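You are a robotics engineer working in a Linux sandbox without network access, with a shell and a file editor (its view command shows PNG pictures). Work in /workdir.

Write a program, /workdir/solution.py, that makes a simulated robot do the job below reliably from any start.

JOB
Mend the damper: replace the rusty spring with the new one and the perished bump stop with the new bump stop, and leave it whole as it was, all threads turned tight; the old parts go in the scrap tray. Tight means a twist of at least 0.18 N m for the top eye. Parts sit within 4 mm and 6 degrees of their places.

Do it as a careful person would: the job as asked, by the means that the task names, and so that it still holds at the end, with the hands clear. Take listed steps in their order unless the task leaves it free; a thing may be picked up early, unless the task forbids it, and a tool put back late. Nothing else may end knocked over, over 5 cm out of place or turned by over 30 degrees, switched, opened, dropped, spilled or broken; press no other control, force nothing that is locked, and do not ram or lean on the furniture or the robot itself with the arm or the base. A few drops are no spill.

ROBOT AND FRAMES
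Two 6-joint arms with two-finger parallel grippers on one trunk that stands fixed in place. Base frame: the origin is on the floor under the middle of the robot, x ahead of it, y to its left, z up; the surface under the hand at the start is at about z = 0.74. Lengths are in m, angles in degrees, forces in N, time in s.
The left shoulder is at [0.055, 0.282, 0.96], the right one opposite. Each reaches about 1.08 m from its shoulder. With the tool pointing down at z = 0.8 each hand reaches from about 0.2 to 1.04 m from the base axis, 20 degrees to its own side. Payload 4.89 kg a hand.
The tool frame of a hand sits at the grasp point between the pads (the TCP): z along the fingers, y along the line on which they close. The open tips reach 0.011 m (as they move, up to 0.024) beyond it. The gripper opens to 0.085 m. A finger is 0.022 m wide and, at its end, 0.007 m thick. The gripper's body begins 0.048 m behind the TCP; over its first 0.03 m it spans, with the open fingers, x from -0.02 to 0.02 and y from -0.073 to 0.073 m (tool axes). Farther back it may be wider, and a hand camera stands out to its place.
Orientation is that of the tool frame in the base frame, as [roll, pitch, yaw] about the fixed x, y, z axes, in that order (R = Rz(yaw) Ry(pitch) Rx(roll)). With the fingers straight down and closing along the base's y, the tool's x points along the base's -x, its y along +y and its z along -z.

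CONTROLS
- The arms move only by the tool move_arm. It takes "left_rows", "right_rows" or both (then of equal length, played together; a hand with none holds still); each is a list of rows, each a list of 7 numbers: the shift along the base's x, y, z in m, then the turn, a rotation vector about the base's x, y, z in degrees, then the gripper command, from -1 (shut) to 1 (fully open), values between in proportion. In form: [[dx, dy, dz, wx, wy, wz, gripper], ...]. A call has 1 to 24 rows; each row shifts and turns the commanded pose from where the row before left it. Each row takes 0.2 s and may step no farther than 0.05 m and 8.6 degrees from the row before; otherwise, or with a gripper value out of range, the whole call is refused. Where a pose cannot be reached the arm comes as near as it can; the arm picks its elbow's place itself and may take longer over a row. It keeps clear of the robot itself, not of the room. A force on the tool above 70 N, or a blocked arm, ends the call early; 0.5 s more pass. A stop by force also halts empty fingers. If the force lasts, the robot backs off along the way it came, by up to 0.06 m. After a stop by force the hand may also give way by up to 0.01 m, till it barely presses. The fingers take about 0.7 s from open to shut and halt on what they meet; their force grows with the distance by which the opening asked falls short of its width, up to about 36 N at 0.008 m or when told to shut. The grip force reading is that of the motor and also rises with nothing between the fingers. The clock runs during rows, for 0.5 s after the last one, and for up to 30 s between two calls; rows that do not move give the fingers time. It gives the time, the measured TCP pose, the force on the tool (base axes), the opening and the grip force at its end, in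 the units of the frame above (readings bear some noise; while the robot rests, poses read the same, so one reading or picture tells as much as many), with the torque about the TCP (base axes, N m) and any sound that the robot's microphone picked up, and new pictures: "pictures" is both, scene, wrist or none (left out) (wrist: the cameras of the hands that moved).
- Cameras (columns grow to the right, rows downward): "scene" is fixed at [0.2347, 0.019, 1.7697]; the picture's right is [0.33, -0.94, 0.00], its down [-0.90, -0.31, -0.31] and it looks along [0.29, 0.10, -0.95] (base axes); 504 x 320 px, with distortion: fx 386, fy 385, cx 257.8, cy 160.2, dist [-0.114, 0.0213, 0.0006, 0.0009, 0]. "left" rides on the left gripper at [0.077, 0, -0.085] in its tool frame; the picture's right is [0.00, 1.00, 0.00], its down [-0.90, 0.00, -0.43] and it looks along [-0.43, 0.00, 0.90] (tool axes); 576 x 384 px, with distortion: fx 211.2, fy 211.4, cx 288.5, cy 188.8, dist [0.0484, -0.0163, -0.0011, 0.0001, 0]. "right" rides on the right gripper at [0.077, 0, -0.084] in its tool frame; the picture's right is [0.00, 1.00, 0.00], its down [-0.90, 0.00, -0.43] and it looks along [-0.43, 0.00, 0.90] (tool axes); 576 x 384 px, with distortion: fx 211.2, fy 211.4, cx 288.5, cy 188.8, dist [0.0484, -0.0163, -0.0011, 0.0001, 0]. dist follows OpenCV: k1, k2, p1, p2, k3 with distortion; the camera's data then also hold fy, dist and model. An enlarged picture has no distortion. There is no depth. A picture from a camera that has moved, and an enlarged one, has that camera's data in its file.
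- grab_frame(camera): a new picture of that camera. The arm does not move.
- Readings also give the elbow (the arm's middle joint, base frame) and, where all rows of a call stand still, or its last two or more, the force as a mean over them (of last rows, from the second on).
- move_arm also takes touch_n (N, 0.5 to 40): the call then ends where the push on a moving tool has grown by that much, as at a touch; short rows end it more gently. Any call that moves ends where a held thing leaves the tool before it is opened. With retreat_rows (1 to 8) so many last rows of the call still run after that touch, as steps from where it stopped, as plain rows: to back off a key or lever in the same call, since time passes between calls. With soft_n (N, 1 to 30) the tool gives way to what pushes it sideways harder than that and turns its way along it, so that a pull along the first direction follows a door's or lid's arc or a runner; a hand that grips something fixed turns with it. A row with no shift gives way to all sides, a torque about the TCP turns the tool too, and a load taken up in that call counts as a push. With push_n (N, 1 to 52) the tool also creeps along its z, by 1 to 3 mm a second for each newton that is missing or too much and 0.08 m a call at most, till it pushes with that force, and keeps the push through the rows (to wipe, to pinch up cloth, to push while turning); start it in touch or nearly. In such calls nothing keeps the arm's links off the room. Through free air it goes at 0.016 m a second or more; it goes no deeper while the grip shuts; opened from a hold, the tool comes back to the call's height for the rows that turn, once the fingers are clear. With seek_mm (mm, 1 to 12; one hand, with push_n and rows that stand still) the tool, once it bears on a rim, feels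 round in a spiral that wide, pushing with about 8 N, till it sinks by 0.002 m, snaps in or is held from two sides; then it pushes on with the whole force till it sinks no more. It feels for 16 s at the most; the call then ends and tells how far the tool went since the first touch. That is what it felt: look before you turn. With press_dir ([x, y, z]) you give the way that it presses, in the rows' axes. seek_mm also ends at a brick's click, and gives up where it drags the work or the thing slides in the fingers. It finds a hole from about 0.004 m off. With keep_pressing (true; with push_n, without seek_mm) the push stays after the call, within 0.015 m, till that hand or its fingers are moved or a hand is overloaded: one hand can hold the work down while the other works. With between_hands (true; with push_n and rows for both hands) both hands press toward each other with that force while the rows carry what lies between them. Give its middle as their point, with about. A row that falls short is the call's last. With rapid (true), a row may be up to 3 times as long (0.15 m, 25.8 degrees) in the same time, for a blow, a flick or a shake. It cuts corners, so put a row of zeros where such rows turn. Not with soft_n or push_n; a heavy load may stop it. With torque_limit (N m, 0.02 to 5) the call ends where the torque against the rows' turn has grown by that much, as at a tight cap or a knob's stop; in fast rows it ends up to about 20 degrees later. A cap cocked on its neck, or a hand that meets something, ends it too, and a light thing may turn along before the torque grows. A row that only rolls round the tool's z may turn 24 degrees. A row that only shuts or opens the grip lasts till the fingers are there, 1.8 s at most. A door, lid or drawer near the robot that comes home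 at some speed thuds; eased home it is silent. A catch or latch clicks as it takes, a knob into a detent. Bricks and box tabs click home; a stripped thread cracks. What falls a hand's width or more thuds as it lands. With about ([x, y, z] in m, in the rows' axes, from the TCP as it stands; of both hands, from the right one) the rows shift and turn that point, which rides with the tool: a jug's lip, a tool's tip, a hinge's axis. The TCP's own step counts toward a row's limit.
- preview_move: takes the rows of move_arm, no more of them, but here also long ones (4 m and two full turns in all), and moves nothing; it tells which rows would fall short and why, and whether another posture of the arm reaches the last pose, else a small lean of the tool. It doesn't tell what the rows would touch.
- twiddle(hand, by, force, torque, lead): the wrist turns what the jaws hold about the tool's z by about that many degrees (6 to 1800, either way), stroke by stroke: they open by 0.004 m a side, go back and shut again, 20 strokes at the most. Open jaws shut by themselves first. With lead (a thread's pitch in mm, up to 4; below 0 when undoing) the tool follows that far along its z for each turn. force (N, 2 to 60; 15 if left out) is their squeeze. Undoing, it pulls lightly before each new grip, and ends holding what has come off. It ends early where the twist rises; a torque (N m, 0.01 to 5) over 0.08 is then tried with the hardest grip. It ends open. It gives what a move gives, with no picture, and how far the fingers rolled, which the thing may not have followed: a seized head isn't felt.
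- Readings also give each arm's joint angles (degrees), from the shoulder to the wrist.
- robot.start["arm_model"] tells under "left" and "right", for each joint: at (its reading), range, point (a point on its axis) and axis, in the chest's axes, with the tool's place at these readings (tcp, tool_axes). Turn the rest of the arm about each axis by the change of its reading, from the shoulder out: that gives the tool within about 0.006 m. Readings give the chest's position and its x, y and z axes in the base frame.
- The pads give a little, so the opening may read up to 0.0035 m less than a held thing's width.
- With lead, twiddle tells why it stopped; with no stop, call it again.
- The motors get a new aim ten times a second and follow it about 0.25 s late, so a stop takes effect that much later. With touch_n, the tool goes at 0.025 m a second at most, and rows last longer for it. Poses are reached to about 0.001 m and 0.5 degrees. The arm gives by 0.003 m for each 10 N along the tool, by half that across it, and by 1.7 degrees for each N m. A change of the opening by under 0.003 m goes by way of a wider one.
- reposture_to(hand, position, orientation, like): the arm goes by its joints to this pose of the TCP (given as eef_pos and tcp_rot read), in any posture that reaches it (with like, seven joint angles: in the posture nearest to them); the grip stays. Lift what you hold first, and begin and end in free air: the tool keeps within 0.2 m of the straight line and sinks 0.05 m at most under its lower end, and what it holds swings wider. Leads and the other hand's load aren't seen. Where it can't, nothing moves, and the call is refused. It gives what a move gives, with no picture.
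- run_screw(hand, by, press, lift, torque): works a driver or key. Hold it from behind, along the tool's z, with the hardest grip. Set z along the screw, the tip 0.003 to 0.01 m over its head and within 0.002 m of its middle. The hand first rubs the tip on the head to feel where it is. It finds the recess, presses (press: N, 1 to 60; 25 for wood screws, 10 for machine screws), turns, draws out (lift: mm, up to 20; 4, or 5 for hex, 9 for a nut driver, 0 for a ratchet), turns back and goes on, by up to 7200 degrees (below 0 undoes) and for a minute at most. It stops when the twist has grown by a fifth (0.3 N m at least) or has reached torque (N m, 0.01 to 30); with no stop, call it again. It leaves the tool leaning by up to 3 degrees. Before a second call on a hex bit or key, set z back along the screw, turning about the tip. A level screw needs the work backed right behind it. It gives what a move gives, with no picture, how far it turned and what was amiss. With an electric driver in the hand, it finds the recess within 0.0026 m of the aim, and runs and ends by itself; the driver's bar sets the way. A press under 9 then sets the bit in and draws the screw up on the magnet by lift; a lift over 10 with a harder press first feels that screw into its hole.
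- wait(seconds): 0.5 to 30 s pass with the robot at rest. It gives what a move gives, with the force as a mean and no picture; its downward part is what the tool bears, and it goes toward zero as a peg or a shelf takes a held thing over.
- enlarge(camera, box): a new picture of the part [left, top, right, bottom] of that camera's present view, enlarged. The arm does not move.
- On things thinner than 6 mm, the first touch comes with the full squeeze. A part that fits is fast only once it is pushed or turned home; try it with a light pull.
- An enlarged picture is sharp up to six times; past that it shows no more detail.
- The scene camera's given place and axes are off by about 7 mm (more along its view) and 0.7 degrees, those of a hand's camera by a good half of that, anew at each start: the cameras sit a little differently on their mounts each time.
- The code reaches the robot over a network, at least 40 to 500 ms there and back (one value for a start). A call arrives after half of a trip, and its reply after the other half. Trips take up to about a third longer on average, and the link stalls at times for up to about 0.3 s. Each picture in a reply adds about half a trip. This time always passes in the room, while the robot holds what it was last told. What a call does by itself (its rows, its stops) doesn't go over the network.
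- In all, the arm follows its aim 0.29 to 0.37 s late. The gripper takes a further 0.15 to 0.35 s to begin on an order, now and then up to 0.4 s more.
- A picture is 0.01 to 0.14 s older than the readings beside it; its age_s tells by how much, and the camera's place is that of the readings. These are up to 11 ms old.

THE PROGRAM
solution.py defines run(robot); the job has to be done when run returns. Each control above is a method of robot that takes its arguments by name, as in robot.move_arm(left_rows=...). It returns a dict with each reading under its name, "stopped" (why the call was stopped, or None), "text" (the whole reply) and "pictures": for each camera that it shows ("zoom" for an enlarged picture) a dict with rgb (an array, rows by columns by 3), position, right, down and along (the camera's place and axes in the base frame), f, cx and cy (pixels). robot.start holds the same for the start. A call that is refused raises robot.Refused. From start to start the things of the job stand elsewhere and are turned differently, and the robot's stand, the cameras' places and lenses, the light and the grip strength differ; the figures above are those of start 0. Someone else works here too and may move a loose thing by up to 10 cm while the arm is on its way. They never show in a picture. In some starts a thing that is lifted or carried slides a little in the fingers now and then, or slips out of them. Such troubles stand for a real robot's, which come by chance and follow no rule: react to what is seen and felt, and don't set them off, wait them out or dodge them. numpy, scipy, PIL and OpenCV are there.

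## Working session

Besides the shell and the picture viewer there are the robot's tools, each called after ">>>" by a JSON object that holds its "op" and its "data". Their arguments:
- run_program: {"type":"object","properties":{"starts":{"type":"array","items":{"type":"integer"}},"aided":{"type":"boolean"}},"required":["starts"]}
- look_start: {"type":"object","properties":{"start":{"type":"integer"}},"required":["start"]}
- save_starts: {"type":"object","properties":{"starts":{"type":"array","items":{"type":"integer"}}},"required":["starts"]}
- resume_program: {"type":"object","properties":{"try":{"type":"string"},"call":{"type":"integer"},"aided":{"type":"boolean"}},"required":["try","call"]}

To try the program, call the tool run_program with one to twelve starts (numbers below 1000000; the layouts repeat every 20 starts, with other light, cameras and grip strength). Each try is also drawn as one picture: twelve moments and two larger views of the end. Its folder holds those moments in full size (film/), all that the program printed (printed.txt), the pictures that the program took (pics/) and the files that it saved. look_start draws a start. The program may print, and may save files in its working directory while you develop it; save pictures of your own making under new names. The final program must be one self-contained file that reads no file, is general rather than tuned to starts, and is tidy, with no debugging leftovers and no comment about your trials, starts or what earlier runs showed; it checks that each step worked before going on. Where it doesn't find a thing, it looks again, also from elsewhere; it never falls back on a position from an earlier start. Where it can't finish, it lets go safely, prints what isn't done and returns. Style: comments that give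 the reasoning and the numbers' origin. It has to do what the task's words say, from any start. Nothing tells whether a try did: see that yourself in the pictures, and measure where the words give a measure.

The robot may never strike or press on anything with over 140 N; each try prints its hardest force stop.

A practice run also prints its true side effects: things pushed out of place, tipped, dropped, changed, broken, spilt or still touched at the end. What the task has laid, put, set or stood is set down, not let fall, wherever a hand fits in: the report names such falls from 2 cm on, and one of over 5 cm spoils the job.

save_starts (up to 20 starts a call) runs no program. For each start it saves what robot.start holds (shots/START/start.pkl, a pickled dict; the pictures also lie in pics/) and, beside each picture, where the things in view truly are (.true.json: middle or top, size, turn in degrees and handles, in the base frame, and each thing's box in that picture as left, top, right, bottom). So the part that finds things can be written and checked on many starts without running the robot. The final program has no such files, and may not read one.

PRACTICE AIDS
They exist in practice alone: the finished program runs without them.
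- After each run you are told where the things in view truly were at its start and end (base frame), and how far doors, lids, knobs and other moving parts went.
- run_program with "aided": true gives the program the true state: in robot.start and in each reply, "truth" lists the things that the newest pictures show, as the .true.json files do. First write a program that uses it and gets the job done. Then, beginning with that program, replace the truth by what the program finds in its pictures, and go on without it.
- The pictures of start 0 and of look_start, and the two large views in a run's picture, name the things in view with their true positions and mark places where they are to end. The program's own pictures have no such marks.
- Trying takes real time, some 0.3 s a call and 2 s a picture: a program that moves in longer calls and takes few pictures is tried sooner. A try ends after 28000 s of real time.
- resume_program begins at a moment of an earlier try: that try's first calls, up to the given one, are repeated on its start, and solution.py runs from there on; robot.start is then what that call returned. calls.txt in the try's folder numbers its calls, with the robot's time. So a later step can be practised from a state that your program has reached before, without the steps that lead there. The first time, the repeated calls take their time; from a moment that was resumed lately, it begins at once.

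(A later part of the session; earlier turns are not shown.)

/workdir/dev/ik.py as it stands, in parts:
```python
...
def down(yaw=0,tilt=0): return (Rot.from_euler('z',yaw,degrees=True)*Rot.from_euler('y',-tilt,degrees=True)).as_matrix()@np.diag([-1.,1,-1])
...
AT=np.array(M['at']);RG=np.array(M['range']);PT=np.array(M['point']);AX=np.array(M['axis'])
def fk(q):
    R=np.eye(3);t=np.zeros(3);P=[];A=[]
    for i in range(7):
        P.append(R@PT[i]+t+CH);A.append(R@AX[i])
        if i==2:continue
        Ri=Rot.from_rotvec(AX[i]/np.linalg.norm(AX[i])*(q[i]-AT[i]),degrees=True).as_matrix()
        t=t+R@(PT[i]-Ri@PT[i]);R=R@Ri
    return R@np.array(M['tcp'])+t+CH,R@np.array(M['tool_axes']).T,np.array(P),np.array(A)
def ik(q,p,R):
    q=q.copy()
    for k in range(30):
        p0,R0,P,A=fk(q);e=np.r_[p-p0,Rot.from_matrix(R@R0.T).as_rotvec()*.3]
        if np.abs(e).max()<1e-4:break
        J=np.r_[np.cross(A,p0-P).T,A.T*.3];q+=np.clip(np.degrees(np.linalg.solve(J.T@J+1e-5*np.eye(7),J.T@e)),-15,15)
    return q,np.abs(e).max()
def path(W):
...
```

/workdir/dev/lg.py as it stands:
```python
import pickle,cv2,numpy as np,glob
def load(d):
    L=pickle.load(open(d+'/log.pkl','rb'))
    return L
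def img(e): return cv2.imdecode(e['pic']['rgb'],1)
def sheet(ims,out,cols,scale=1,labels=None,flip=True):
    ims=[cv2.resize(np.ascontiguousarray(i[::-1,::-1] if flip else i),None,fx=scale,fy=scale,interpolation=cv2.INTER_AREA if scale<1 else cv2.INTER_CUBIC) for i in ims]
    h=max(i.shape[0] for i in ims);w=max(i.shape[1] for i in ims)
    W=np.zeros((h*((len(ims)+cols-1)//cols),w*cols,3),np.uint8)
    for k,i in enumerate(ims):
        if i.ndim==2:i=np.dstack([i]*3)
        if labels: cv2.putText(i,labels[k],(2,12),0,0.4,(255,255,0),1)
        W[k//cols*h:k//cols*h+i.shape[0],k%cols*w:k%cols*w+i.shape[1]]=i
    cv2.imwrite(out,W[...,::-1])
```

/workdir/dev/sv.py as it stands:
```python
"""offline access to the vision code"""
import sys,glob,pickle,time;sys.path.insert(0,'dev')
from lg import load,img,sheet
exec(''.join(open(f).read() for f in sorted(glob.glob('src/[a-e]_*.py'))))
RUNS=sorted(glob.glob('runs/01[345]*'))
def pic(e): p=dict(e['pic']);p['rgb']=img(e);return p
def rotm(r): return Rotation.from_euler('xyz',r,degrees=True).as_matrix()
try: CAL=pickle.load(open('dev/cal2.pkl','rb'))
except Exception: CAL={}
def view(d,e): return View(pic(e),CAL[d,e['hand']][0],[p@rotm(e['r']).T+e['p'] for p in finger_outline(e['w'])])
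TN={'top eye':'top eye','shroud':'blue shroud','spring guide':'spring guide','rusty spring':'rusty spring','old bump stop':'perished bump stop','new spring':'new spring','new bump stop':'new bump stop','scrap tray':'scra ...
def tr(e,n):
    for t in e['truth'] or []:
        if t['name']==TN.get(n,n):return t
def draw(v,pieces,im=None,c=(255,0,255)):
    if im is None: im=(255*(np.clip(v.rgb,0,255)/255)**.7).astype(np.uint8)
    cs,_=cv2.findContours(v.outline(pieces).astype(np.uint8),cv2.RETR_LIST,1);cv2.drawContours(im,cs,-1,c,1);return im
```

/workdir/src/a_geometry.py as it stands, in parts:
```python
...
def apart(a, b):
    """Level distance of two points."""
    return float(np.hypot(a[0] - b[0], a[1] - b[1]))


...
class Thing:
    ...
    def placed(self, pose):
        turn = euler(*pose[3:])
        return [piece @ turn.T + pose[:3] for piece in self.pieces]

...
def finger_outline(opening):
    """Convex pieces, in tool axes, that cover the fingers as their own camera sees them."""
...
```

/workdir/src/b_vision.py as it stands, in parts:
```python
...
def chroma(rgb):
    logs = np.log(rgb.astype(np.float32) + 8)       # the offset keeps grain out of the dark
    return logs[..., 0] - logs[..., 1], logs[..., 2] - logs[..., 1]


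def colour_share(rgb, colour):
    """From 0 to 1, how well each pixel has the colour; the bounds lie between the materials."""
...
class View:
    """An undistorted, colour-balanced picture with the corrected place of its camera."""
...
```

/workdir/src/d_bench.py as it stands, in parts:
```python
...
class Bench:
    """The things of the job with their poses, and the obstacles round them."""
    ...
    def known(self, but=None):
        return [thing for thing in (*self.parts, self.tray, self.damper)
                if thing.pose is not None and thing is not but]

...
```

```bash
            load.release(spot, bench.z, yaw, 0.002 * rank + 2e-5 * abs(yaw - best_yaw))
            for rank, spot in enumerate(bench.free_spots(part, hand)) for yaw in hand.yaws())))
        return True

    def scrap(self, hand, part):
        """Lay the load in the tray: the spring toward the near end, which leaves the far one free."""
        bench, tray, load = self.bench, self.bench.tray, hand.load
        self.find(hand, tray, tray.pose)
        along = wrap(tray.pose[3], 180)
        if part is self.old_spring:
            spots, yaws = [(-0.025, 0), (-0.01, 0), (0.01, 0)], hand.yaws(along, 180)
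        else:
            spots, yaws = [(x, y) for x in (0.07, 0.08, -0.075, 0.035, -0.035, 0) for y in (0, -0.02, 0.02)], hand.yaws(along, 90)
        grip = bench.choose(hand, part, (
            load.release(tray.pose[:3] + euler(along) @ [x, y, 0], bench.z + TRAY_FLOOR, yaw, 1e-4 * rank + 2e-5 * abs(yaw))
            for rank, (x, y) in enumerate(spots) for yaw in yaws))
        self.set_down(hand, part, grip, lambda: bench.is_still_there(tray, hand.look(), 0.02))
        return bench.in_tray(part.pose)

    def check_tray(self):
        bench, left = self.bench, self.left
        self.make_way(left)
        self.find(left, bench.tray, bench.tray.pose)
        for part in (self.old_spring, self.old_stop):
            self.find(left, part, part.pose)
            if not bench.in_tray(part.pose):
                self.move(left, part, self.scrap)

    def thread_on(self, hand, part, yaw):
        """Lower the load on to the rod. Returns by how much it has stayed short of its seat."""
        grip = hand.load.release(hand.axis, self.bench.z + part.seat, yaw)
        start = grip.place + UP * (self.bench.damper.height - part.seat + SLIDE)
        part.last = grip.place
        hand.travel(start, yaw)
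        hand.go(start, yaw)
        hand.settle(start, yaw)
        for _ in range(3):
            hand.feel_to(grip.place[2] - 0.003)
            if hand.place[2] < grip.place[2] + 0.0015:
                break
            hand.seek()
            if part is self.eye:        # its thread holds it up
                break
        return hand.place[2] - grip.place[2]

    def fit(self, hand, part):
        """Put the load on the rod, and feel that its top is as high as the old stack's was."""
        bench = self.bench
        # On the rod's tip a part is short by all of the rod above its seat; less is a slide in the fingers.
        if not hand.load.grip.plain or self.thread_on(hand, part, 90) > 0.55 * (bench.damper.height - part.seat):
            hand.to_height(hand.cruise, 0.01)
            return not self.park(hand, part)
        hand.jaws(part.width + 0.016)
        part.pose = bench.seated(part)
        excess = self.feel_top(hand, part, max(0.012, part.width - 0.014), SLIDE)
        if excess is None or excess < -0.004:
            part.pose = None
            raise Setback(f"the {part.name} is not on the rod")
        part.pose[2] += excess
        return excess < 0.002

    # ---- The eye's thread ----

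    def grip_eye(self, hand, turns, yaw):
        """Take the eye afresh, so many turns from snug, with the hand turned back to `yaw`."""
        place = np.r_[hand.axis, self.bench.z + self.eye.seat + self.eye.hold + max(turns, 0) * LEAD]
        hand.jaws(0.045)                # clears the ring's corners
        hand.roll(yaw - hand.yaw)
        hand.go(place, yaw)
        hand.settle(place, yaw)
        hand.jaws(0)
        if abs(hand.width - self.eye.width) > 0.004:
            raise Setback("the fingers missed the top eye's flats")

    def comes_off(self, hand):
        """A pull of 3 mm: about 10 N on an eye that its thread holds, which then stays where it is."""
        z = hand.place[2]
        hand.play([np.r_[UP * 0.003, 0, 0, 0]])
        if hand.place[2] > z + 0.0018:
            return True
        hand.play([np.r_[UP * -0.003, 0, 0, 0]])
        return False

    def unscrew(self):
        """Half turns, since the eye can be held only by its flats."""
        hand, eye = self.right, self.eye
        yaw, turns = wrap(self.eye_yaw + 10, 180) - 10, 0.0
        grip = Grip(np.r_[hand.axis, self.bench.z + eye.seat + eye.hold], yaw, 0, 0.045)
        hand.opening = grip.opening
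        hand.travel(grip.place, yaw)
        self.lower(hand, grip)
        load = Load(eye, grip)
        while turns < 2 * TURNS:
            self.grip_eye(hand, turns, yaw)
            stroke = 90 - yaw
            if turns == 0:
                hand.roll(24, step=4)   # slowly while it is tight
            hand.roll(90 - hand.yaw, LEAD * stroke / 360)
            turns, yaw = turns + stroke / 360, -90
            if self.comes_off(hand):
                eye.last, eye.pose, hand.load = eye.pose, None, load
                return
        raise Trouble("the top eye does not come off")

    def screw_on(self, hand, eye):
        if not hand.load.grip.plain:
            return not self.park(hand, eye)
        # The thread bites at any angle. It is snug (0.1 N m) after whole turns and as tight as it
        # was (0.36 N m) 24 degrees later, so from this yaw the eye ends facing as it did.
        start = np.clip(114 + wrap(self.eye_yaw + 24 - 114, 180), 105, 160)
        self.thread_on(hand, eye, start)
        snug = self.turn_in(hand, start - 180)
        if self.comes_off(hand):
            hand.to_height(hand.cruise, 0.01)
            return not self.park(hand, eye)
        eye.pose = self.bench.seated(eye, hand.yaw)
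        for turns in np.arange(TURNS - 0.5, -TURNS, -0.5):
            if snug and self.tighten(hand):
                break
            if hand.yaw < start - 170:
                self.grip_eye(hand, turns, hand.yaw + 180)
            snug = self.turn_in(hand, start - 180)
        else:
            raise Trouble("the top eye does not get tight")
        hand.jaws(0.045)
        excess = self.feel_top(hand, eye, 0, 0.02)
        if excess is None or abs(excess) > 0.002:
            raise Trouble("the top eye is tight, but not at its old height")
        return True

    def turn_in(self, hand, yaw):
        """One stroke under a light push. True if the eye has come snug."""
        return hand.roll(yaw - hand.yaw, step=15.5, push_n=4, torque_limit=0.1) or hand.twist > 0.1

    def tighten(self, hand):
        """Turn on in small steps, to well over the 0.18 N m asked and short of the 0.85 N m at which
        the flats force the fingers open."""
        while hand.yaw > hand.least_yaw:
            hand.roll(-2.5)
            facing = wrap(hand.yaw - self.eye_yaw, 180) < 1.5
            if hand.twist > (0.3 if facing else 0.55):
                return True
        return False

    # ---- The end ----

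    def withdraw(self):
        """Set down what is still held and take both hands away."""
        for hand in (self.right, self.left):
            try:
                if hand.load and hand.load.part.pose is None:
                    hand.feel_to(hand.cruise, 15)
                    self.park(hand, hand.load.part)
            except Trouble as trouble:
                print(f"While letting go: {trouble}.")
            try:
                hand.jaws(min(hand.width + 0.02, 0.085))
                hand.rest()
            except Trouble as trouble:
                print(f"While drawing back: {trouble}.")


def run(robot):
    job = Job(robot)
    steps = job.steps()
    try:
        while steps:
            steps[0][1]()
            steps.pop(0)
        print("The damper is mended and the old parts are in the tray.")
    except (Trouble, robot.Refused) as trouble:
        print(f"Stopped: {trouble}.")
        print("Not done: " + "; ".join(name for name, _ in steps) + ".")
    job.withdraw()
E
python - <<'E'
a=open('/workdir/src/a_geometry.py').read()
a=a.replace("from dataclasses import dataclass, field\n","from dataclasses import dataclass, field, replace\nfrom functools import partial\n")
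a=a.replace("    pose: np.ndarray = field(default=None, init=False)\n","    pose: np.ndarray = field(default=None, init=False)\n    last: np.ndarray = field(default=None, init=False)     # where a hand had it last\n")
open('/workdir/src/a_geometry.py','w').write(a)
c=open('/workdir/src/c_hand.py').read()
c=c.replace('''    def rest(self):
        """Beside the job, clear of the other arm."""
        self.travel([0.42, -0.36 * self.mirror], 0)
''','''    def rest(self):
        """Go beside the job, clear of the other arm."""
        place = [0.42, -0.36 * self.mirror]
        if apart(self.place, place) > 0.01:
            self.travel(place, 0)
''')
open('/workdir/src/c_hand.py','w').write(c)
e=open('/workdir/src/e_job.py').read()
e=e.replace('''        other = self.left if hand is self.right else self.right
        if not other.is_resting():
            other.rest()
''','''        (self.left if hand is self.right else self.right).rest()
''')
e=e.replace("self.bench.at_rod(part.last)","apart(part.last, hand.axis) < 0.005")
open('/workdir/src/e_job.py','w').write(e)
E
cat > dev/harness.py <<'E'


# ======================= dev harness (not part of the final program) =======================
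import sys,pickle,time,traceback
TN={'top eye':'top eye','shroud':'blue shroud','spring guide':'spring guide','rusty spring':'rusty spring','old bump stop':'perished bump stop','new spring':'new spring','new bump stop':'new bump stop','scrap tray':'scrap tray'}
TRUTH={};LOG=[];NOW=[0.0,0];STACK=[]
np.set_printoptions(precision=1,suppress=True,linewidth=200)
def say(*a): print(f'{NOW[0]:6.1f} #{NOW[1]:<4d}'+' '*len(STACK),*a)
class Proxy:
    def __init__(s,r): s._r=r;s.start=r.start;s.Refused=r.Refused;s.eat(r.start)
    def eat(s,rep):
        if 't' in rep: NOW[0]=rep['t']
        for t in rep.get('truth') or []:
            if 'centre' in t and t['name'] in TN.values():
                o=TRUTH.get(t['name']);held=[TN[h.load.part.name] for h in HANDS if h.load]
                if o and t['name'] not in held and not o.get('held') and np.linalg.norm(np.subtract(o['centre'],t['centre']))>0.006: say('MOVED',t['name'],o['centre'],t['centre'],'tilt',t['tilt'])
                TRUTH[t['name']]=dict(t,held=t['name'] in held)
    def __getattr__(s,n):
        f=getattr(s._r,n)
        def g(**k):
            rep=f(**k);NOW[1]+=1;s.eat(rep);s.rep=rep
            if n=='move_arm':
                t=' | '.join(l for l in rep['text'].split('\n') if not l.startswith(('left_','right_','chest','t:','right joints','left joints')))
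                if t and 'as was asked' not in t and 'torque grew' not in t: say('>>',t[:230])
            return rep
        return g
HANDS=[]
def err(thing):
    t=TRUTH.get(TN.get(thing.name))
    if thing.pose is None: return 'none'
    if not t: return str(thing.pose)
    s=f"err {(thing.pose[:3]-t['centre'])*1e3} rest {thing.pose[4:]} tilt {t['tilt']}"
    if thing.keyed: s+=f" yaw {wrap(thing.pose[3]-t['yaw']-(90 if 'tray' in thing.name else 0),180):.1f}"
    return s
def fmt(x):
    if isinstance(x,Thing): return x.name
    if isinstance(x,Hand): return x.side
    if isinstance(x,Grip): return f'G({x.place*1e3} y{x.yaw:.0f} t{x.tilt:.0f} o{x.opening*1e3:.0f} d{x.down_tilt:.0f} p{int(x.plain)})'
    if isinstance(x,(float,np.floating)): return f'{x:.4f}'
    if isinstance(x,(bool,np.bool_,int,str)): return str(x)
    return ''
def hook(cls,name,pre=False,post=None):
    f=getattr(cls,name)
    def g(self,*a,**k):
        label=name+' '+' '.join(filter(None,map(fmt,a)))
        if pre: say('>',label)
        STACK.append(name);t0=time.process_time()
        try: r=f(self,*a,**k)
        finally: STACK.pop()
        x=post(self,r,*a) if post else ''
        if x is not None: say(label,'->',fmt(r),x,f'cpu {time.process_time()-t0:.1f}' if time.process_time()-t0>3 else '')
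        return r
    setattr(cls,name,g)
for n in('move','survey','unscrew','check_tray','withdraw'): hook(Job,n,True,lambda *a:None)
hook(Job,'find_damper',post=lambda s,r:err(s.shroud))
hook(Job,'measure_axis',post=lambda s,r,h:err(s.eye))
hook(Job,'find',post=lambda s,r,h,t,*a:err(t))
hook(Job,'examine',post=lambda s,r,h,t:err(t))
hook(Job,'feel_top')
hook(Job,'thread_on',post=lambda s,r,h,*a:f'xy {(h.place[:2]-h.axis)*1e3}')
hook(Job,'take',post=lambda s,r,h,t:f'w {h.width}')
hook(Job,'tighten',post=lambda s,r,h:f'yaw {h.yaw:.1f} T {h.twist}')
hook(Job,'turn_in',post=lambda s,r,h,y:f'yaw {h.yaw:.1f} T {h.twist} z {h.place[2]}' if r else None)
hook(Job,'comes_off',post=lambda s,r,h:f'z {h.place[2]}' if r else None)
hook(Bench,'choose')
hook(Bench,'search',post=lambda s,r,t,*a:err(t) if STACK[-1:]!=['find'] or not r else None)
hook(Bench,'refresh',post=lambda *a:None)
hook(Bench,'is_still_there',post=lambda s,r,t,*a:None if r else err(t))
_view=Hand.view
def view(s,p):
    q=dict(p);q['rgb']=cv2.imencode('.png',p['rgb'])[1]
    LOG.append(dict(tag='/'.join(STACK),call=NOW[1],hand=s.side,pic=q,truth=s.robot.rep.get('truth'),mount=s.mount,p=s.place,axes=s.axes,w=s.width,load=s.load and s.load.pieces,
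        poses={t.name:None if t.pose is None else t.pose.copy() for t in JOB[0].bench.known()},card=JOB[0].bench.card,z=JOB[0].bench.z))
    return _view(s,p)
Hand.view=view
JOB=[];_init=Job.__init__
def init(s,r): _init(s,r);JOB[:]=[s];HANDS[:]=[s.right,s.left]
Job.__init__=init
_run=run
def run(robot):
    out=sys.stdout;sys.stdout=open('out.txt','w',buffering=1)
    try: _run(Proxy(robot))
    except Exception: traceback.print_exc(file=sys.stdout)
    finally:
        pickle.dump(LOG,open('log.pkl','wb'));say('end');sys.stdout=out
        print(''.join(l for l in open('out.txt') if l[:1].isalpha() or 'MOVED' in l)[-900:])
E
cat > dev/build.sh <<'E'
#!/bin/bash
# build.sh [final | extra files]
cd /workdir
if [ "$1" = final ]; then cat src/[a-e]_*.py > solution.py; else cat src/[a-e]_*.py dev/harness.py "$@" > solution.py; fi
python -c "import ast;ast.parse(open('solution.py').read())" && wc -l solution.py
E
chmod +x dev/build.sh; dev/build.sh; python -m pyflakes solution.py 2>&1 | head
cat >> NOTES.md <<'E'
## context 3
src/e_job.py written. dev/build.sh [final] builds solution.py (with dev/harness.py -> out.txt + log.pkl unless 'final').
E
```

```text
1331 solution.py
python3.13: No module named pyflakes
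```

>>> {"op": "run_program", "data": {"starts": [2], "aided": true}}

```text
start 2: the program ran to its end; ended at 544 s after 324 calls; force stops 0; side effects: none; picture: runs/017_start2/film.png
truly, at the start (base frame, m): new bump stop middle [0.473, -0.261, 0.75], turned -21.0 degrees; new spring middle [0.495, -0.149, 0.799], turned 111.0 degrees; blue shroud middle [0.605, -0.065, 0.893], turned -90.0 degrees; top eye middle [0.605, -0.065, 0.952], turned -90.0 degrees; rusty spring middle [0.605, -0.065, 0.861], turned -90.0 degrees; scrap top [0.547, 0.072, 0.744], turned -75.0 degrees
truly, at the end (base frame, m): new bump stop middle [0.473, -0.261, 0.75], turned -21.0 degrees; new spring middle [0.495, -0.149, 0.799], turned 111.0 degrees; spring guide middle [0.426, -0.077, 0.748], turned 52.0 degrees; blue shroud middle [0.646, -0.303, 0.779], turned 50.0 degrees; top eye middle [0.61, -0.203, 0.761], turned -90.0 degrees; rusty spring middle [0.523, 0.071, 0.761], turned 106.0 degrees; perished bump stop middle [0.616, 0.09, 0.754], turned -30.0 degrees; scrap top [0.547, 0.072, 0.744], turned -75.0 degrees; rubber bush middle [0.525, -0.405, 0.751], turned -90.0 degrees; head nut middle [0.54, 0.34, 0.749], turned -90.0 degrees; head nut middle [0.54, 0.39, 0.749], turned -90.0 degrees; head nut middle [0.54, 0.29, 0.749], turned -90.0 degrees; rubber bush middle [0.525, -0.465, 0.751], turned -90.0 degrees; head nut middle [0.54, 0.44, 0.749], turned -90.0 degrees; rubber bush middle [0.583, -0.405, 0.751], turned -90.0 degrees; plug cap middle [0.605, 0.3, 0.764], turned -90.0 degrees
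Trying again: the left hand cannot reach [ 0.7 -0.2  1.1].
Trying again: the left hand cannot reach [ 0.7 -0.2  1.1].
Trying again: the left hand cannot reach [ 0.7 -0.2  1.1].
Trying again: the left hand cannot reach [ 0.7 -0.2  1.1].
Trying again: the left hand cannot reach [ 0.7 -0.2  1.1].
Trying again: the left hand cannot reach [ 0.7 -0.2  1.1].
Trying again: the left hand cannot reach [ 0.7 -0.2  1.1].
Trying again: the left hand cannot reach [ 0.7 -0.2  1.1].
Trying again: the left hand cannot reach [ 0.7 -0.2  1.1].
Stopped: the old bump stop could not be put in its place.
Not done: lay the old bump stop in the tray; fit the new bump stop; fit the new spring; fit the spring guide; fit the shroud; screw the top eye tight; check the tray.
```

```bash
cd /workdir && cut -c1-200 runs/017_start2/out.txt | head -90; wc -l src/*.py
```

```text
   0.0 #0    > survey 
   9.2 #5     find_damper  ->  err [ 4.7 -0.3 -0.3] rest [0. 0.] tilt 0 
  48.2 #28    measure_axis left ->  err [0.3 0.5 0.4] rest [0. 0.] tilt 0 yaw -0.2 
  86.8 #51    measure_axis right ->  err [ 0.  -1.4  0.4] rest [0. 0.] tilt 0 yaw 0.0 
  95.7 #58    feel_top right top eye 0 0.0200 -> 0.0003  
  95.7 #58    search scrap tray 0.4500 -> True err [-0.2 -1.   0.3] rest [0. 0.] tilt 0 yaw 0.3 
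  95.7 #58    search new spring 0.4500 -> True err [ 1.  -0.6  0.3] rest [0. 0.] tilt 0 
  95.7 #58    search new bump stop 0.4500 -> True err [ 0.1 -0.9  0.3] rest [0. 0.] tilt 0 
  95.7 #58   > unscrew 
 211.0 #130   comes_off right -> True z 0.9753 
 211.0 #130  > move right top eye
 218.6 #135   choose right top eye -> G([ 610.  -201.4  776.3] y90 t0 o39 d0 p1)  
 251.3 #150   find right top eye ->  err [-0.1 -0.8  0.3] rest [0. 0.] tilt 0 yaw 6.6 
 251.3 #150  > move right shroud
 271.1 #162   take right shroud ->  w 0.0434 
 277.6 #167   choose right shroud -> G([ 645.  -301.4  806.3] y90 t0 o58 d0 p1)  
 306.4 #181   find right shroud ->  err [0.2 0.1 0.1] rest [0. 0.] tilt 0 
 306.4 #181  > move right spring guide
 323.4 #193   take right spring guide ->  w 0.0356 
 329.9 #198   choose right spring guide -> G([425.  -76.4 771.3] y90 t0 o50 d0 p1)  
 359.2 #212   find right spring guide ->  err [ 0.7 -1.4  0.8] rest [0. 0.] tilt 0 
 359.2 #212  > move left rusty spring
 393.1 #228   take left rusty spring ->  w 0.035 
 404.9 #233   find left scrap tray ->  err [0.8 0.8 0.3] rest [0. 0.] tilt 0 yaw 0.4 
 404.9 #234   choose left rusty spring -> G([495.7  58.4 772.5] y15 t25 o49 d0 p1)  
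 437.1 #249   find left rusty spring ->  err [ 2.3 -0.6  0.7] rest [90.  0.] tilt 90 
 437.1 #249  > move left old bump stop
 456.7 #262   take left old bump stop ->  w 0.022 
 463.5 #266   find left scrap tray ->  err [1.2 0.9 0.3] rest [0. 0.] tilt 0 yaw 0.4 
 463.5 #267   choose left old bump stop -> G([615.6  91.4 770.3] y15 t0 o36 d0 p1)  
 491.0 #281    search old bump stop 0.1300 -> False none 
 498.8 #285   find left old bump stop ->  err [ 155.9 -222.1   -2.8] rest [90.  0.] tilt 0 
 500.7 #286     >> left hand out of reach, approached as far as the arm can: row 5 (row 5: joint 3 at its end (1 is at the shoulder); short by 0.032 m and 0.0 degrees)
 501.6 #287     >> left hand out of reach, approached as far as the arm can: row 1 (row 1: joint 3 at its end (1 is at the shoulder); short by 0.025 m and 1.0 degrees)
Trying again: the left hand cannot reach [ 0.7 -0.2  1.1].
 505.4 #290     >> left hand out of reach, approached as far as the arm can: row 3 (row 3: joint 3 at its end (1 is at the shoulder); short by 0.027 m and 0.0 degrees)
 506.3 #291     >> left hand out of reach, approached as far as the arm can: row 1 (row 1: joint 3 at its end (1 is at the shoulder); short by 0.025 m and 1.0 degrees)
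Trying again: the left hand cannot reach [ 0.7 -0.2  1.1].
 509.4 #294     >> left hand out of reach, approached as far as the arm can: row 3 (row 3: joint 3 at its end (1 is at the shoulder); short by 0.023 m and 0.0 degrees)
 510.3 #295     >> left hand out of reach, approached as far as the arm can: row 1 (row 1: joint 3 at its end (1 is at the shoulder); short by 0.023 m and 1.0 degrees)
Trying again: the left hand cannot reach [ 0.7 -0.2  1.1].
 513.3 #298     >> left hand out of reach, approached as far as the arm can: row 3 (row 3: joint 3 at its end (1 is at the shoulder); short by 0.024 m and 0.0 degrees)
 514.2 #299     >> left hand out of reach, approached as far as the arm can: row 1 (row 1: joint 3 at its end (1 is at the shoulder); short by 0.022 m and 0.0 degrees)
Trying again: the left hand cannot reach [ 0.7 -0.2  1.1].
 517.3 #302     >> left hand out of reach, approached as far as the arm can: row 3 (row 3: joint 3 at its end (1 is at the shoulder); short by 0.023 m and 0.0 degrees)
 518.2 #303     >> left hand out of reach, approached as far as the arm can: row 1 (row 1: joint 3 at its end (1 is at the shoulder); short by 0.021 m and 0.0 degrees)
Trying again: the left hand cannot reach [ 0.7 -0.2  1.1].
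 521.3 #306     >> left hand out of reach, approached as far as the arm can: row 3 (row 3: joint 3 at its end (1 is at the shoulder); short by 0.022 m and 0.0 degrees)
 522.2 #307     >> left hand out of reach, approached as far as the arm can: row 1 (row 1: joint 3 at its end (1 is at the shoulder); short by 0.02 m and 1.0 degrees)
Trying again: the left hand cannot reach [ 0.7 -0.2  1.1].
 525.5 #310     >> left hand out of reach, approached as far as the arm can: row 3 (row 3: joint 3 at its end (1 is at the shoulder); short by 0.021 m and 0.0 degrees)
 526.4 #311     >> left hand out of reach, approached as far as the arm can: row 1 (row 1: joint 3 at its end (1 is at the shoulder); short by 0.019 m and 1.0 degrees)
Trying again: the left hand cannot reach [ 0.7 -0.2  1.1].
 529.5 #314     >> left hand out of reach, approached as far as the arm can: row 3 (row 3: joint 3 at its end (1 is at the shoulder); short by 0.023 m and 0.0 degrees)
 530.4 #315     >> left hand out of reach, approached as far as the arm can: row 1 (row 1: joint 3 at its end (1 is at the shoulder); short by 0.018 m and 1.0 degrees)
Trying again: the left hand cannot reach [ 0.7 -0.2  1.1].
 533.5 #318     >> left hand out of reach, approached as far as the arm can: row 3 (row 3: joint 3 at its end (1 is at the shoulder); short by 0.02 m and 0.0 degrees)
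 534.4 #319     >> left hand out of reach, approached as far as the arm can: row 1 (row 1: joint 3 at its end (1 is at the shoulder); short by 0.019 m and 0.0 degrees)
Trying again: the left hand cannot reach [ 0.7 -0.2  1.1].
Stopped: the old bump stop could not be put in its place.
Not done: lay the old bump stop in the tray; fit the new bump stop; fit the new spring; fit the spring guide; fit the shroud; screw the top eye tight; check the tray.
 536.1 #321  > withdraw 
 544.0 #324  end
  189 src/a_geometry.py
  251 src/b_vision.py
  218 src/c_hand.py
  158 src/d_bench.py
  429 src/e_job.py
 1245 total
```

```bash
cd /workdir && cat > dev/sv2.py <<'E'
"""offline access to logs of the harness"""
from sv import *
def L2(d): return load(glob.glob(f'runs/{d}')[0])
def view2(e): return View(pic(e),e['mount'],[p@e['axes'].T+e['p'] for p in finger_outline(e['w'])+(e['load'] or [])])
def bench2(e):
    B=Bench();B.z=e['z'];B.card=e['card']
    for t in (*B.parts,B.tray,B.damper): t.pose=e['poses'].get(t.name)
    return B
def thing(B,n): return [t for t in (*B.parts,B.tray,B.damper) if t.name==n][0]
def bright(v): return (255*(np.clip(v.rgb,0,255)/255)**.7).astype(np.uint8)
if __name__=='__main__':
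    # sv2.py run from to [colour] : the pictures of those calls with known outlines
    L=L2(sys.argv[1]);ims=[];lab=[]
    for e in L:
        if int(sys.argv[2])<=e['call']<=int(sys.argv[3]):
            v=view2(e);B=bench2(e);im=bright(v)
            for t in B.known(): draw(v,t.placed(t.pose),im)
            ims.append(im);lab.append(f"{e['call']} {e['tag'][-40:]}")
            if len(sys.argv)>4: ims.append((255*colour_share(v.rgb,sys.argv[4])*v.seen).astype(np.uint8));lab.append('')
    sheet(ims,'pics/v.png',2 if len(ims)<5 else 3,1 if len(ims)<10 else .7,labels=lab)
E
python dev/sv2.py 017_start2 277 281 brown
```

```text
(no output)
```

View /workdir/pics/v.png

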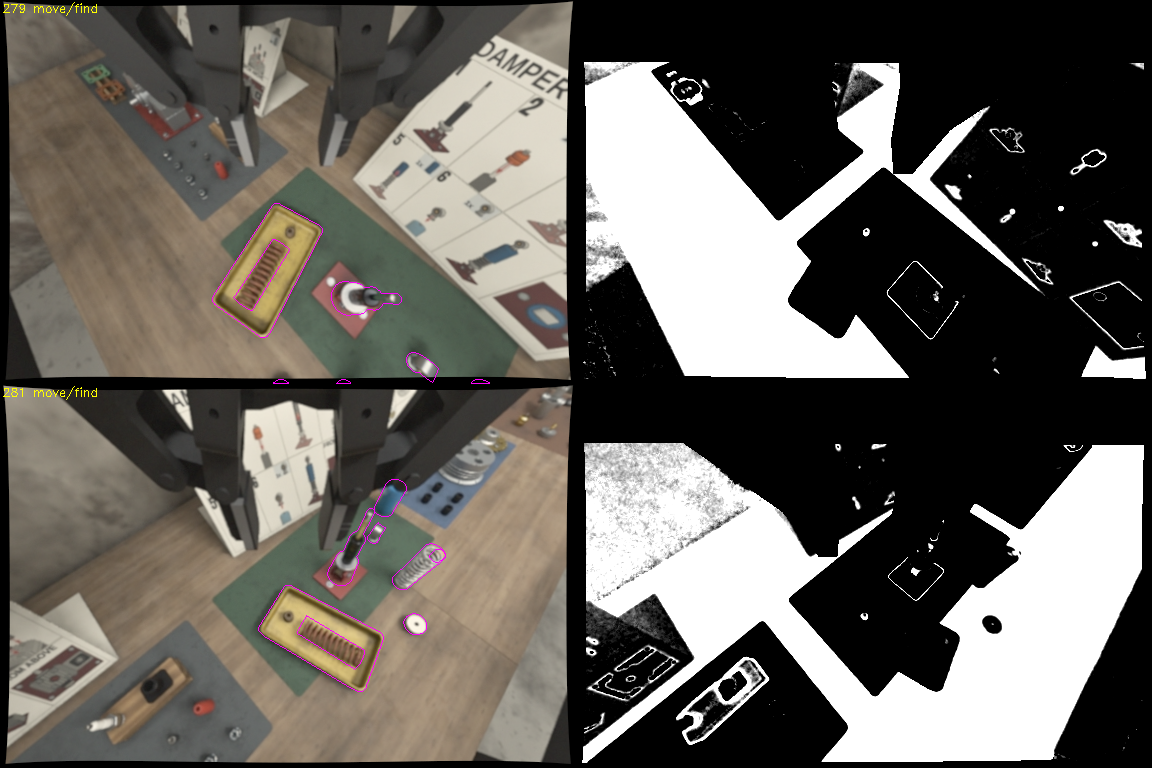

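```bash
cd /workdir && cat dev/ik.py; cat > dev/t9.py <<'E'
from sv import *
np.set_printoptions(precision=2,suppress=True,linewidth=200)
for d in RUNS:
    L=load(d);E=[e for e in L if e['tag']=='cal'];o=[d[9:]]
    for n in('shroud','new spring','new bump stop','scrap tray'):
        c=np.array([tr(e,n) for e in E if tr(e,n)][0]['centre'][:2]);o+=[c,round(apart(c,[.055,-.282]),2),round(apart(c,[.055,.282]),2),'|']
    e=[e for e in L if e['hand']=='left' and e['tag'] in('tray','cal')][-1];v=view(d,e)
    r,b=chroma(v.rgb);m=(np.hypot(r-.17,b+.21)<.08)&v.seen
    print(*o,'wood',np.percentile(v.rgb[m][:,0],[2,10,50,90]).round())
E
python dev/t9.py
```

```text
import pickle,numpy as np
from scipy.spatial.transform import Rotation as Rot
S=pickle.load(open('shots/0/start.pkl','rb'))
M=S['arm_model']['right'];CH=np.array(S['chest position'])
def down(yaw=0,tilt=0): return (Rot.from_euler('z',yaw,degrees=True)*Rot.from_euler('y',-tilt,degrees=True)).as_matrix()@np.diag([-1.,1,-1])
if __name__=='__main__': print(M)
AT=np.array(M['at']);RG=np.array(M['range']);PT=np.array(M['point']);AX=np.array(M['axis'])
def fk(q):
    R=np.eye(3);t=np.zeros(3);P=[];A=[]
    for i in range(7):
        P.append(R@PT[i]+t+CH);A.append(R@AX[i])
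        if i==2:continue
        Ri=Rot.from_rotvec(AX[i]/np.linalg.norm(AX[i])*(q[i]-AT[i]),degrees=True).as_matrix()
        t=t+R@(PT[i]-Ri@PT[i]);R=R@Ri
    return R@np.array(M['tcp'])+t+CH,R@np.array(M['tool_axes']).T,np.array(P),np.array(A)
def ik(q,p,R):
    q=q.copy()
    for k in range(30):
        p0,R0,P,A=fk(q);e=np.r_[p-p0,Rot.from_matrix(R@R0.T).as_rotvec()*.3]
        if np.abs(e).max()<1e-4:break
        J=np.r_[np.cross(A,p0-P).T,A.T*.3];q+=np.clip(np.degrees(np.linalg.solve(J.T@J+1e-5*np.eye(7),J.T@e)),-15,15)
    return q,np.abs(e).max()
def path(W):
    q=AT.copy();p,_,_,_=fk(q);a=np.r_[p,0,0];Q=[];err=0
    for w in W:
        w=np.array(w,float)
        for s in np.linspace(0,1,15)[1:]:
            b=a+(w-a)*s;q,e=ik(q,b[:3],down(b[3],b[4]));Q.append(q);err=max(err,e)
        a=w
    Q=np.array(Q);mg=np.minimum(Q-RG[:,0],RG[:,1]-Q).min(0)
    return Q[-1].round(),mg.round(),round(err,4),fk(q)[2][3:].round(2).tolist()
if __name__=='__main__':
    for D in([.555,-.115],[.555,.085],[.655,-.115],[.655,.085]):
        for h,t in((150,-65),(180,-65),(-110,-65),(120,-65)):
            print(D,h,t,*path([[*D,1.06,h,0],[*D,1.06,h,t],[*D,.885,h,t]]))
    for T in([.44,.3],[.72,.3],[.75,0.05],[.4,0]):
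        for h in(-25,38):print('lay',T,h,*path([[.6,0,1.06,150,0],[.6,0,1.06,150,-65],[*T,1.06,150,-65],[*T,1.0,h,25],[*T,.762,h,25]]))
    for T in([.42,-.3],[.55,-.25],[.7,-.3],[.4,-.05]):
        for h in(120,150,180,-110):print('stand',T,h,*path([[*T,1.,h,30],[*T,.77,h,-60]]))
start1 [ 0.56 -0.07] 0.55 0.61 | [ 0.66 -0.01] 0.66 0.67 | [ 0.45 -0.01] 0.48 0.49 | [0.52 0.11] 0.61 0.5 | wood [ 58.  73. 104. 131.]
start2 [ 0.6  -0.07] 0.59 0.65 | [ 0.49 -0.15] 0.46 0.62 | [ 0.47 -0.26] 0.42 0.69 | [0.55 0.07] 0.61 0.53 | wood [ 58.  75. 102. 129.]
start4 [0.56 0.04] 0.59 0.56 | [ 0.58 -0.18] 0.54 0.7 | [ 0.48 -0.03] 0.5 0.53 | [0.53 0.17] 0.65 0.48 | wood [ 54.  67.  96. 120.]
start5 [ 0.66 -0.01] 0.66 0.67 | [ 0.64 -0.19] 0.59 0.75 | [0.75 0.04] 0.76 0.73 | [0.59 0.16] 0.69 0.55 | wood [ 60.  74. 101. 123.]
start0 [0.56 0.09] 0.62 0.54 | [0.49 0.06] 0.55 0.49 | [ 0.58 -0.14] 0.55 0.68 | [0.55 0.27] 0.74 0.49 | wood [ 51.  62.  88. 119.]
start10 [ 0.66 -0.12] 0.62 0.72 | [ 0.65 -0.21] 0.6 0.77 | [ 0.54 -0.07] 0.53 0.6 | [0.66 0.08] 0.71 0.64 | wood [ 48.  66. 109. 136.]
start11 [ 0.6  -0.12] 0.57 0.68 | [ 0.52 -0.18] 0.48 0.66 | [ 0.47 -0.17] 0.43 0.61 | [0.52 0.06] 0.58 0.52 | wood [ 63.  80. 104. 135.]
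start3 [ 0.6  -0.12] 0.57 0.68 | [ 0.66 -0.22] 0.61 0.78 | [ 0.72 -0.17] 0.67 0.8 | [0.59 0.08] 0.65 0.58 | wood [ 49.  66. 103. 125.]
start6 [ 0.6  -0.01] 0.61 0.63 | [ 0.69 -0.24] 0.63 0.82 | [0.7  0.04] 0.72 0.69 | [0.53 0.13] 0.63 0.5 | wood [ 54.  68.  92. 118.]
start7 [ 0.66 -0.01] 0.66 0.67 | [ 0.59 -0.12] 0.56 0.67 | [ 0.77 -0.04] 0.75 0.78 | [0.61 0.14] 0.7 0.57 | wood [ 56.  84. 116. 135.]
start8 [ 0.6  -0.01] 0.61 0.63 | [ 0.71 -0.16] 0.67 0.79 | [ 0.61 -0.15] 0.57 0.7 | [0.53 0.17] 0.65 0.48 | wood [ 54.  67.  94. 123.]
start9 [0.56 0.04] 0.59 0.56 | [ 0.4  -0.02] 0.43 0.46 | [0.46 0.  ] 0.5 0.49 | [0.53 0.18] 0.66 0.49 | wood [ 48.  58.  92. 118.]
start12 [ 0.6  -0.07] 0.59 0.65 | [ 0.47 -0.12] 0.45 0.58 | [ 0.74 -0.04] 0.73 0.76 | [0.67 0.09] 0.72 0.65 | wood [ 48.  62.  95. 121.]
start13 [0.66 0.04] 0.68 0.65 | [0.59 0.07] 0.64 0.58 | [ 0.66 -0.17] 0.61 0.75 | [0.69 0.2 ] 0.8 0.64 | wood [ 53.  73. 108. 131.]
start14 [0.56 0.04] 0.59 0.56 | [0.61 0.01] 0.63 0.62 | [ 0.67 -0.08] 0.65 0.71 | [0.56 0.21] 0.7 0.51 | wood [ 46.  60.  91. 116.]
start15 [0.56 0.04] 0.59 0.56 | [ 0.51 -0.07] 0.5 0.57 | [ 0.49 -0.17] 0.45 0.62 | [0.54 0.24] 0.71 0.48 | wood [ 47.  57.  93. 116.]
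start16 [0.56 0.04] 0.59 0.56 | [ 0.65 -0.04] 0.64 0.68 | [ 0.57 -0.18] 0.53 0.69 | [0.44 0.19] 0.61 0.4 | wood [ 58.  66.  95. 118.]
start17 [ 0.56 -0.07] 0.55 0.61 | [ 0.56 -0.17] 0.52 0.68 | [ 0.47 -0.05] 0.48 0.53 | [0.51 0.11] 0.6 0.48 | wood [ 50.  66.  98. 128.]
start18 [ 0.6  -0.01] 0.61 0.63 | [ 0.67 -0.16] 0.62 0.75 | [ 0.56 -0.14] 0.53 0.66 | [0.59 0.19] 0.71 0.54 | wood [ 48.  67.  99. 128.]
start19 [ 0.6  -0.01] 0.61 0.63 | [ 0.6  -0.13] 0.57 0.69 | [ 0.45 -0.14] 0.41 0.58 | [0.64 0.14] 0.72 0.6 | wood [ 50.  65. 100. 120.]
start27 [ 0.66 -0.01] 0.66 0.67 | [ 0.59 -0.12] 0.56 0.67 | [ 0.77 -0.04] 0.75 0.78 | [0.61 0.14] 0.7 0.57 | wood [ 54.  84. 121. 149.]
start29 [0.56 0.04] 0.59 0.56 | [ 0.4  -0.02] 0.43 0.46 | [0.46 0.  ] 0.5 0.49 | [0.53 0.18] 0.66 0.49 | wood [ 58.  69.  97. 124.]
start30 [ 0.66 -0.12] 0.62 0.72 | [ 0.65 -0.21] 0.6 0.77 | [ 0.54 -0.07] 0.53 0.6 | [0.66 0.08] 0.71 0.64 | wood [ 48.  65. 103. 128.]
```

```bash
cd /workdir && cat > dev/t10.py <<'E'
import sys;sys.path.insert(0,'dev')
from ik import *
S0=np.array([.055,-.282])
for z in(.77,.9,.98,1.02,1.05,1.09,1.13):
    o=[]
    for yaw,tilt in((0,0),(90,0),(-90,0),(160,0),(20,30),(160,-60),(160,30),(20,-30)):
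        q=AT.copy();best=0
        p0=fk(q)[0]
        for s in np.linspace(0,1,12): q,e=ik(q,p0+(np.r_[S0+.55*np.array([.94,.34]),z]-p0)*s,down(yaw*s,tilt*s))
        for r in np.arange(.55,1.2,.01):
            q,e=ik(q,np.r_[S0+r*np.array([.94,.34]),z],down(yaw,tilt))
            if e>1e-3 or (q<RG[:,0]).any() or (q>RG[:,1]).any():break
            best=r
        o.append(round(best,2))
    print(z,*o)
print(RG)
E
python dev/t10.py
```

```text
0.77 0.87 0.87 0.87 0.87 0.98 0.95 0.77 0.73
0.9 0.85 0.85 0.85 0.85 0.97 0.97 0.75 0.71
0.98 0.83 0.83 0.83 0.83 0.96 0.96 0.73 0.69
1.02 0.81 0.81 0.81 0.81 0.95 0.96 0.72 0.67
1.05 0.8 0.8 0.8 0.8 0.94 0.95 0.7 0.66
1.09 0.78 0.78 0.78 0.78 0.93 0.95 0.68 0.64
1.13 0.76 0.76 0.76 0.76 0.91 0.94 0.66 0.61
[[-170.  170.]
 [ -95.  112.]
 [   0.    0.]
 [   2.  164.]
 [ -66.  273.]
 [-170.  170.]
 [-175.  175.]]
```

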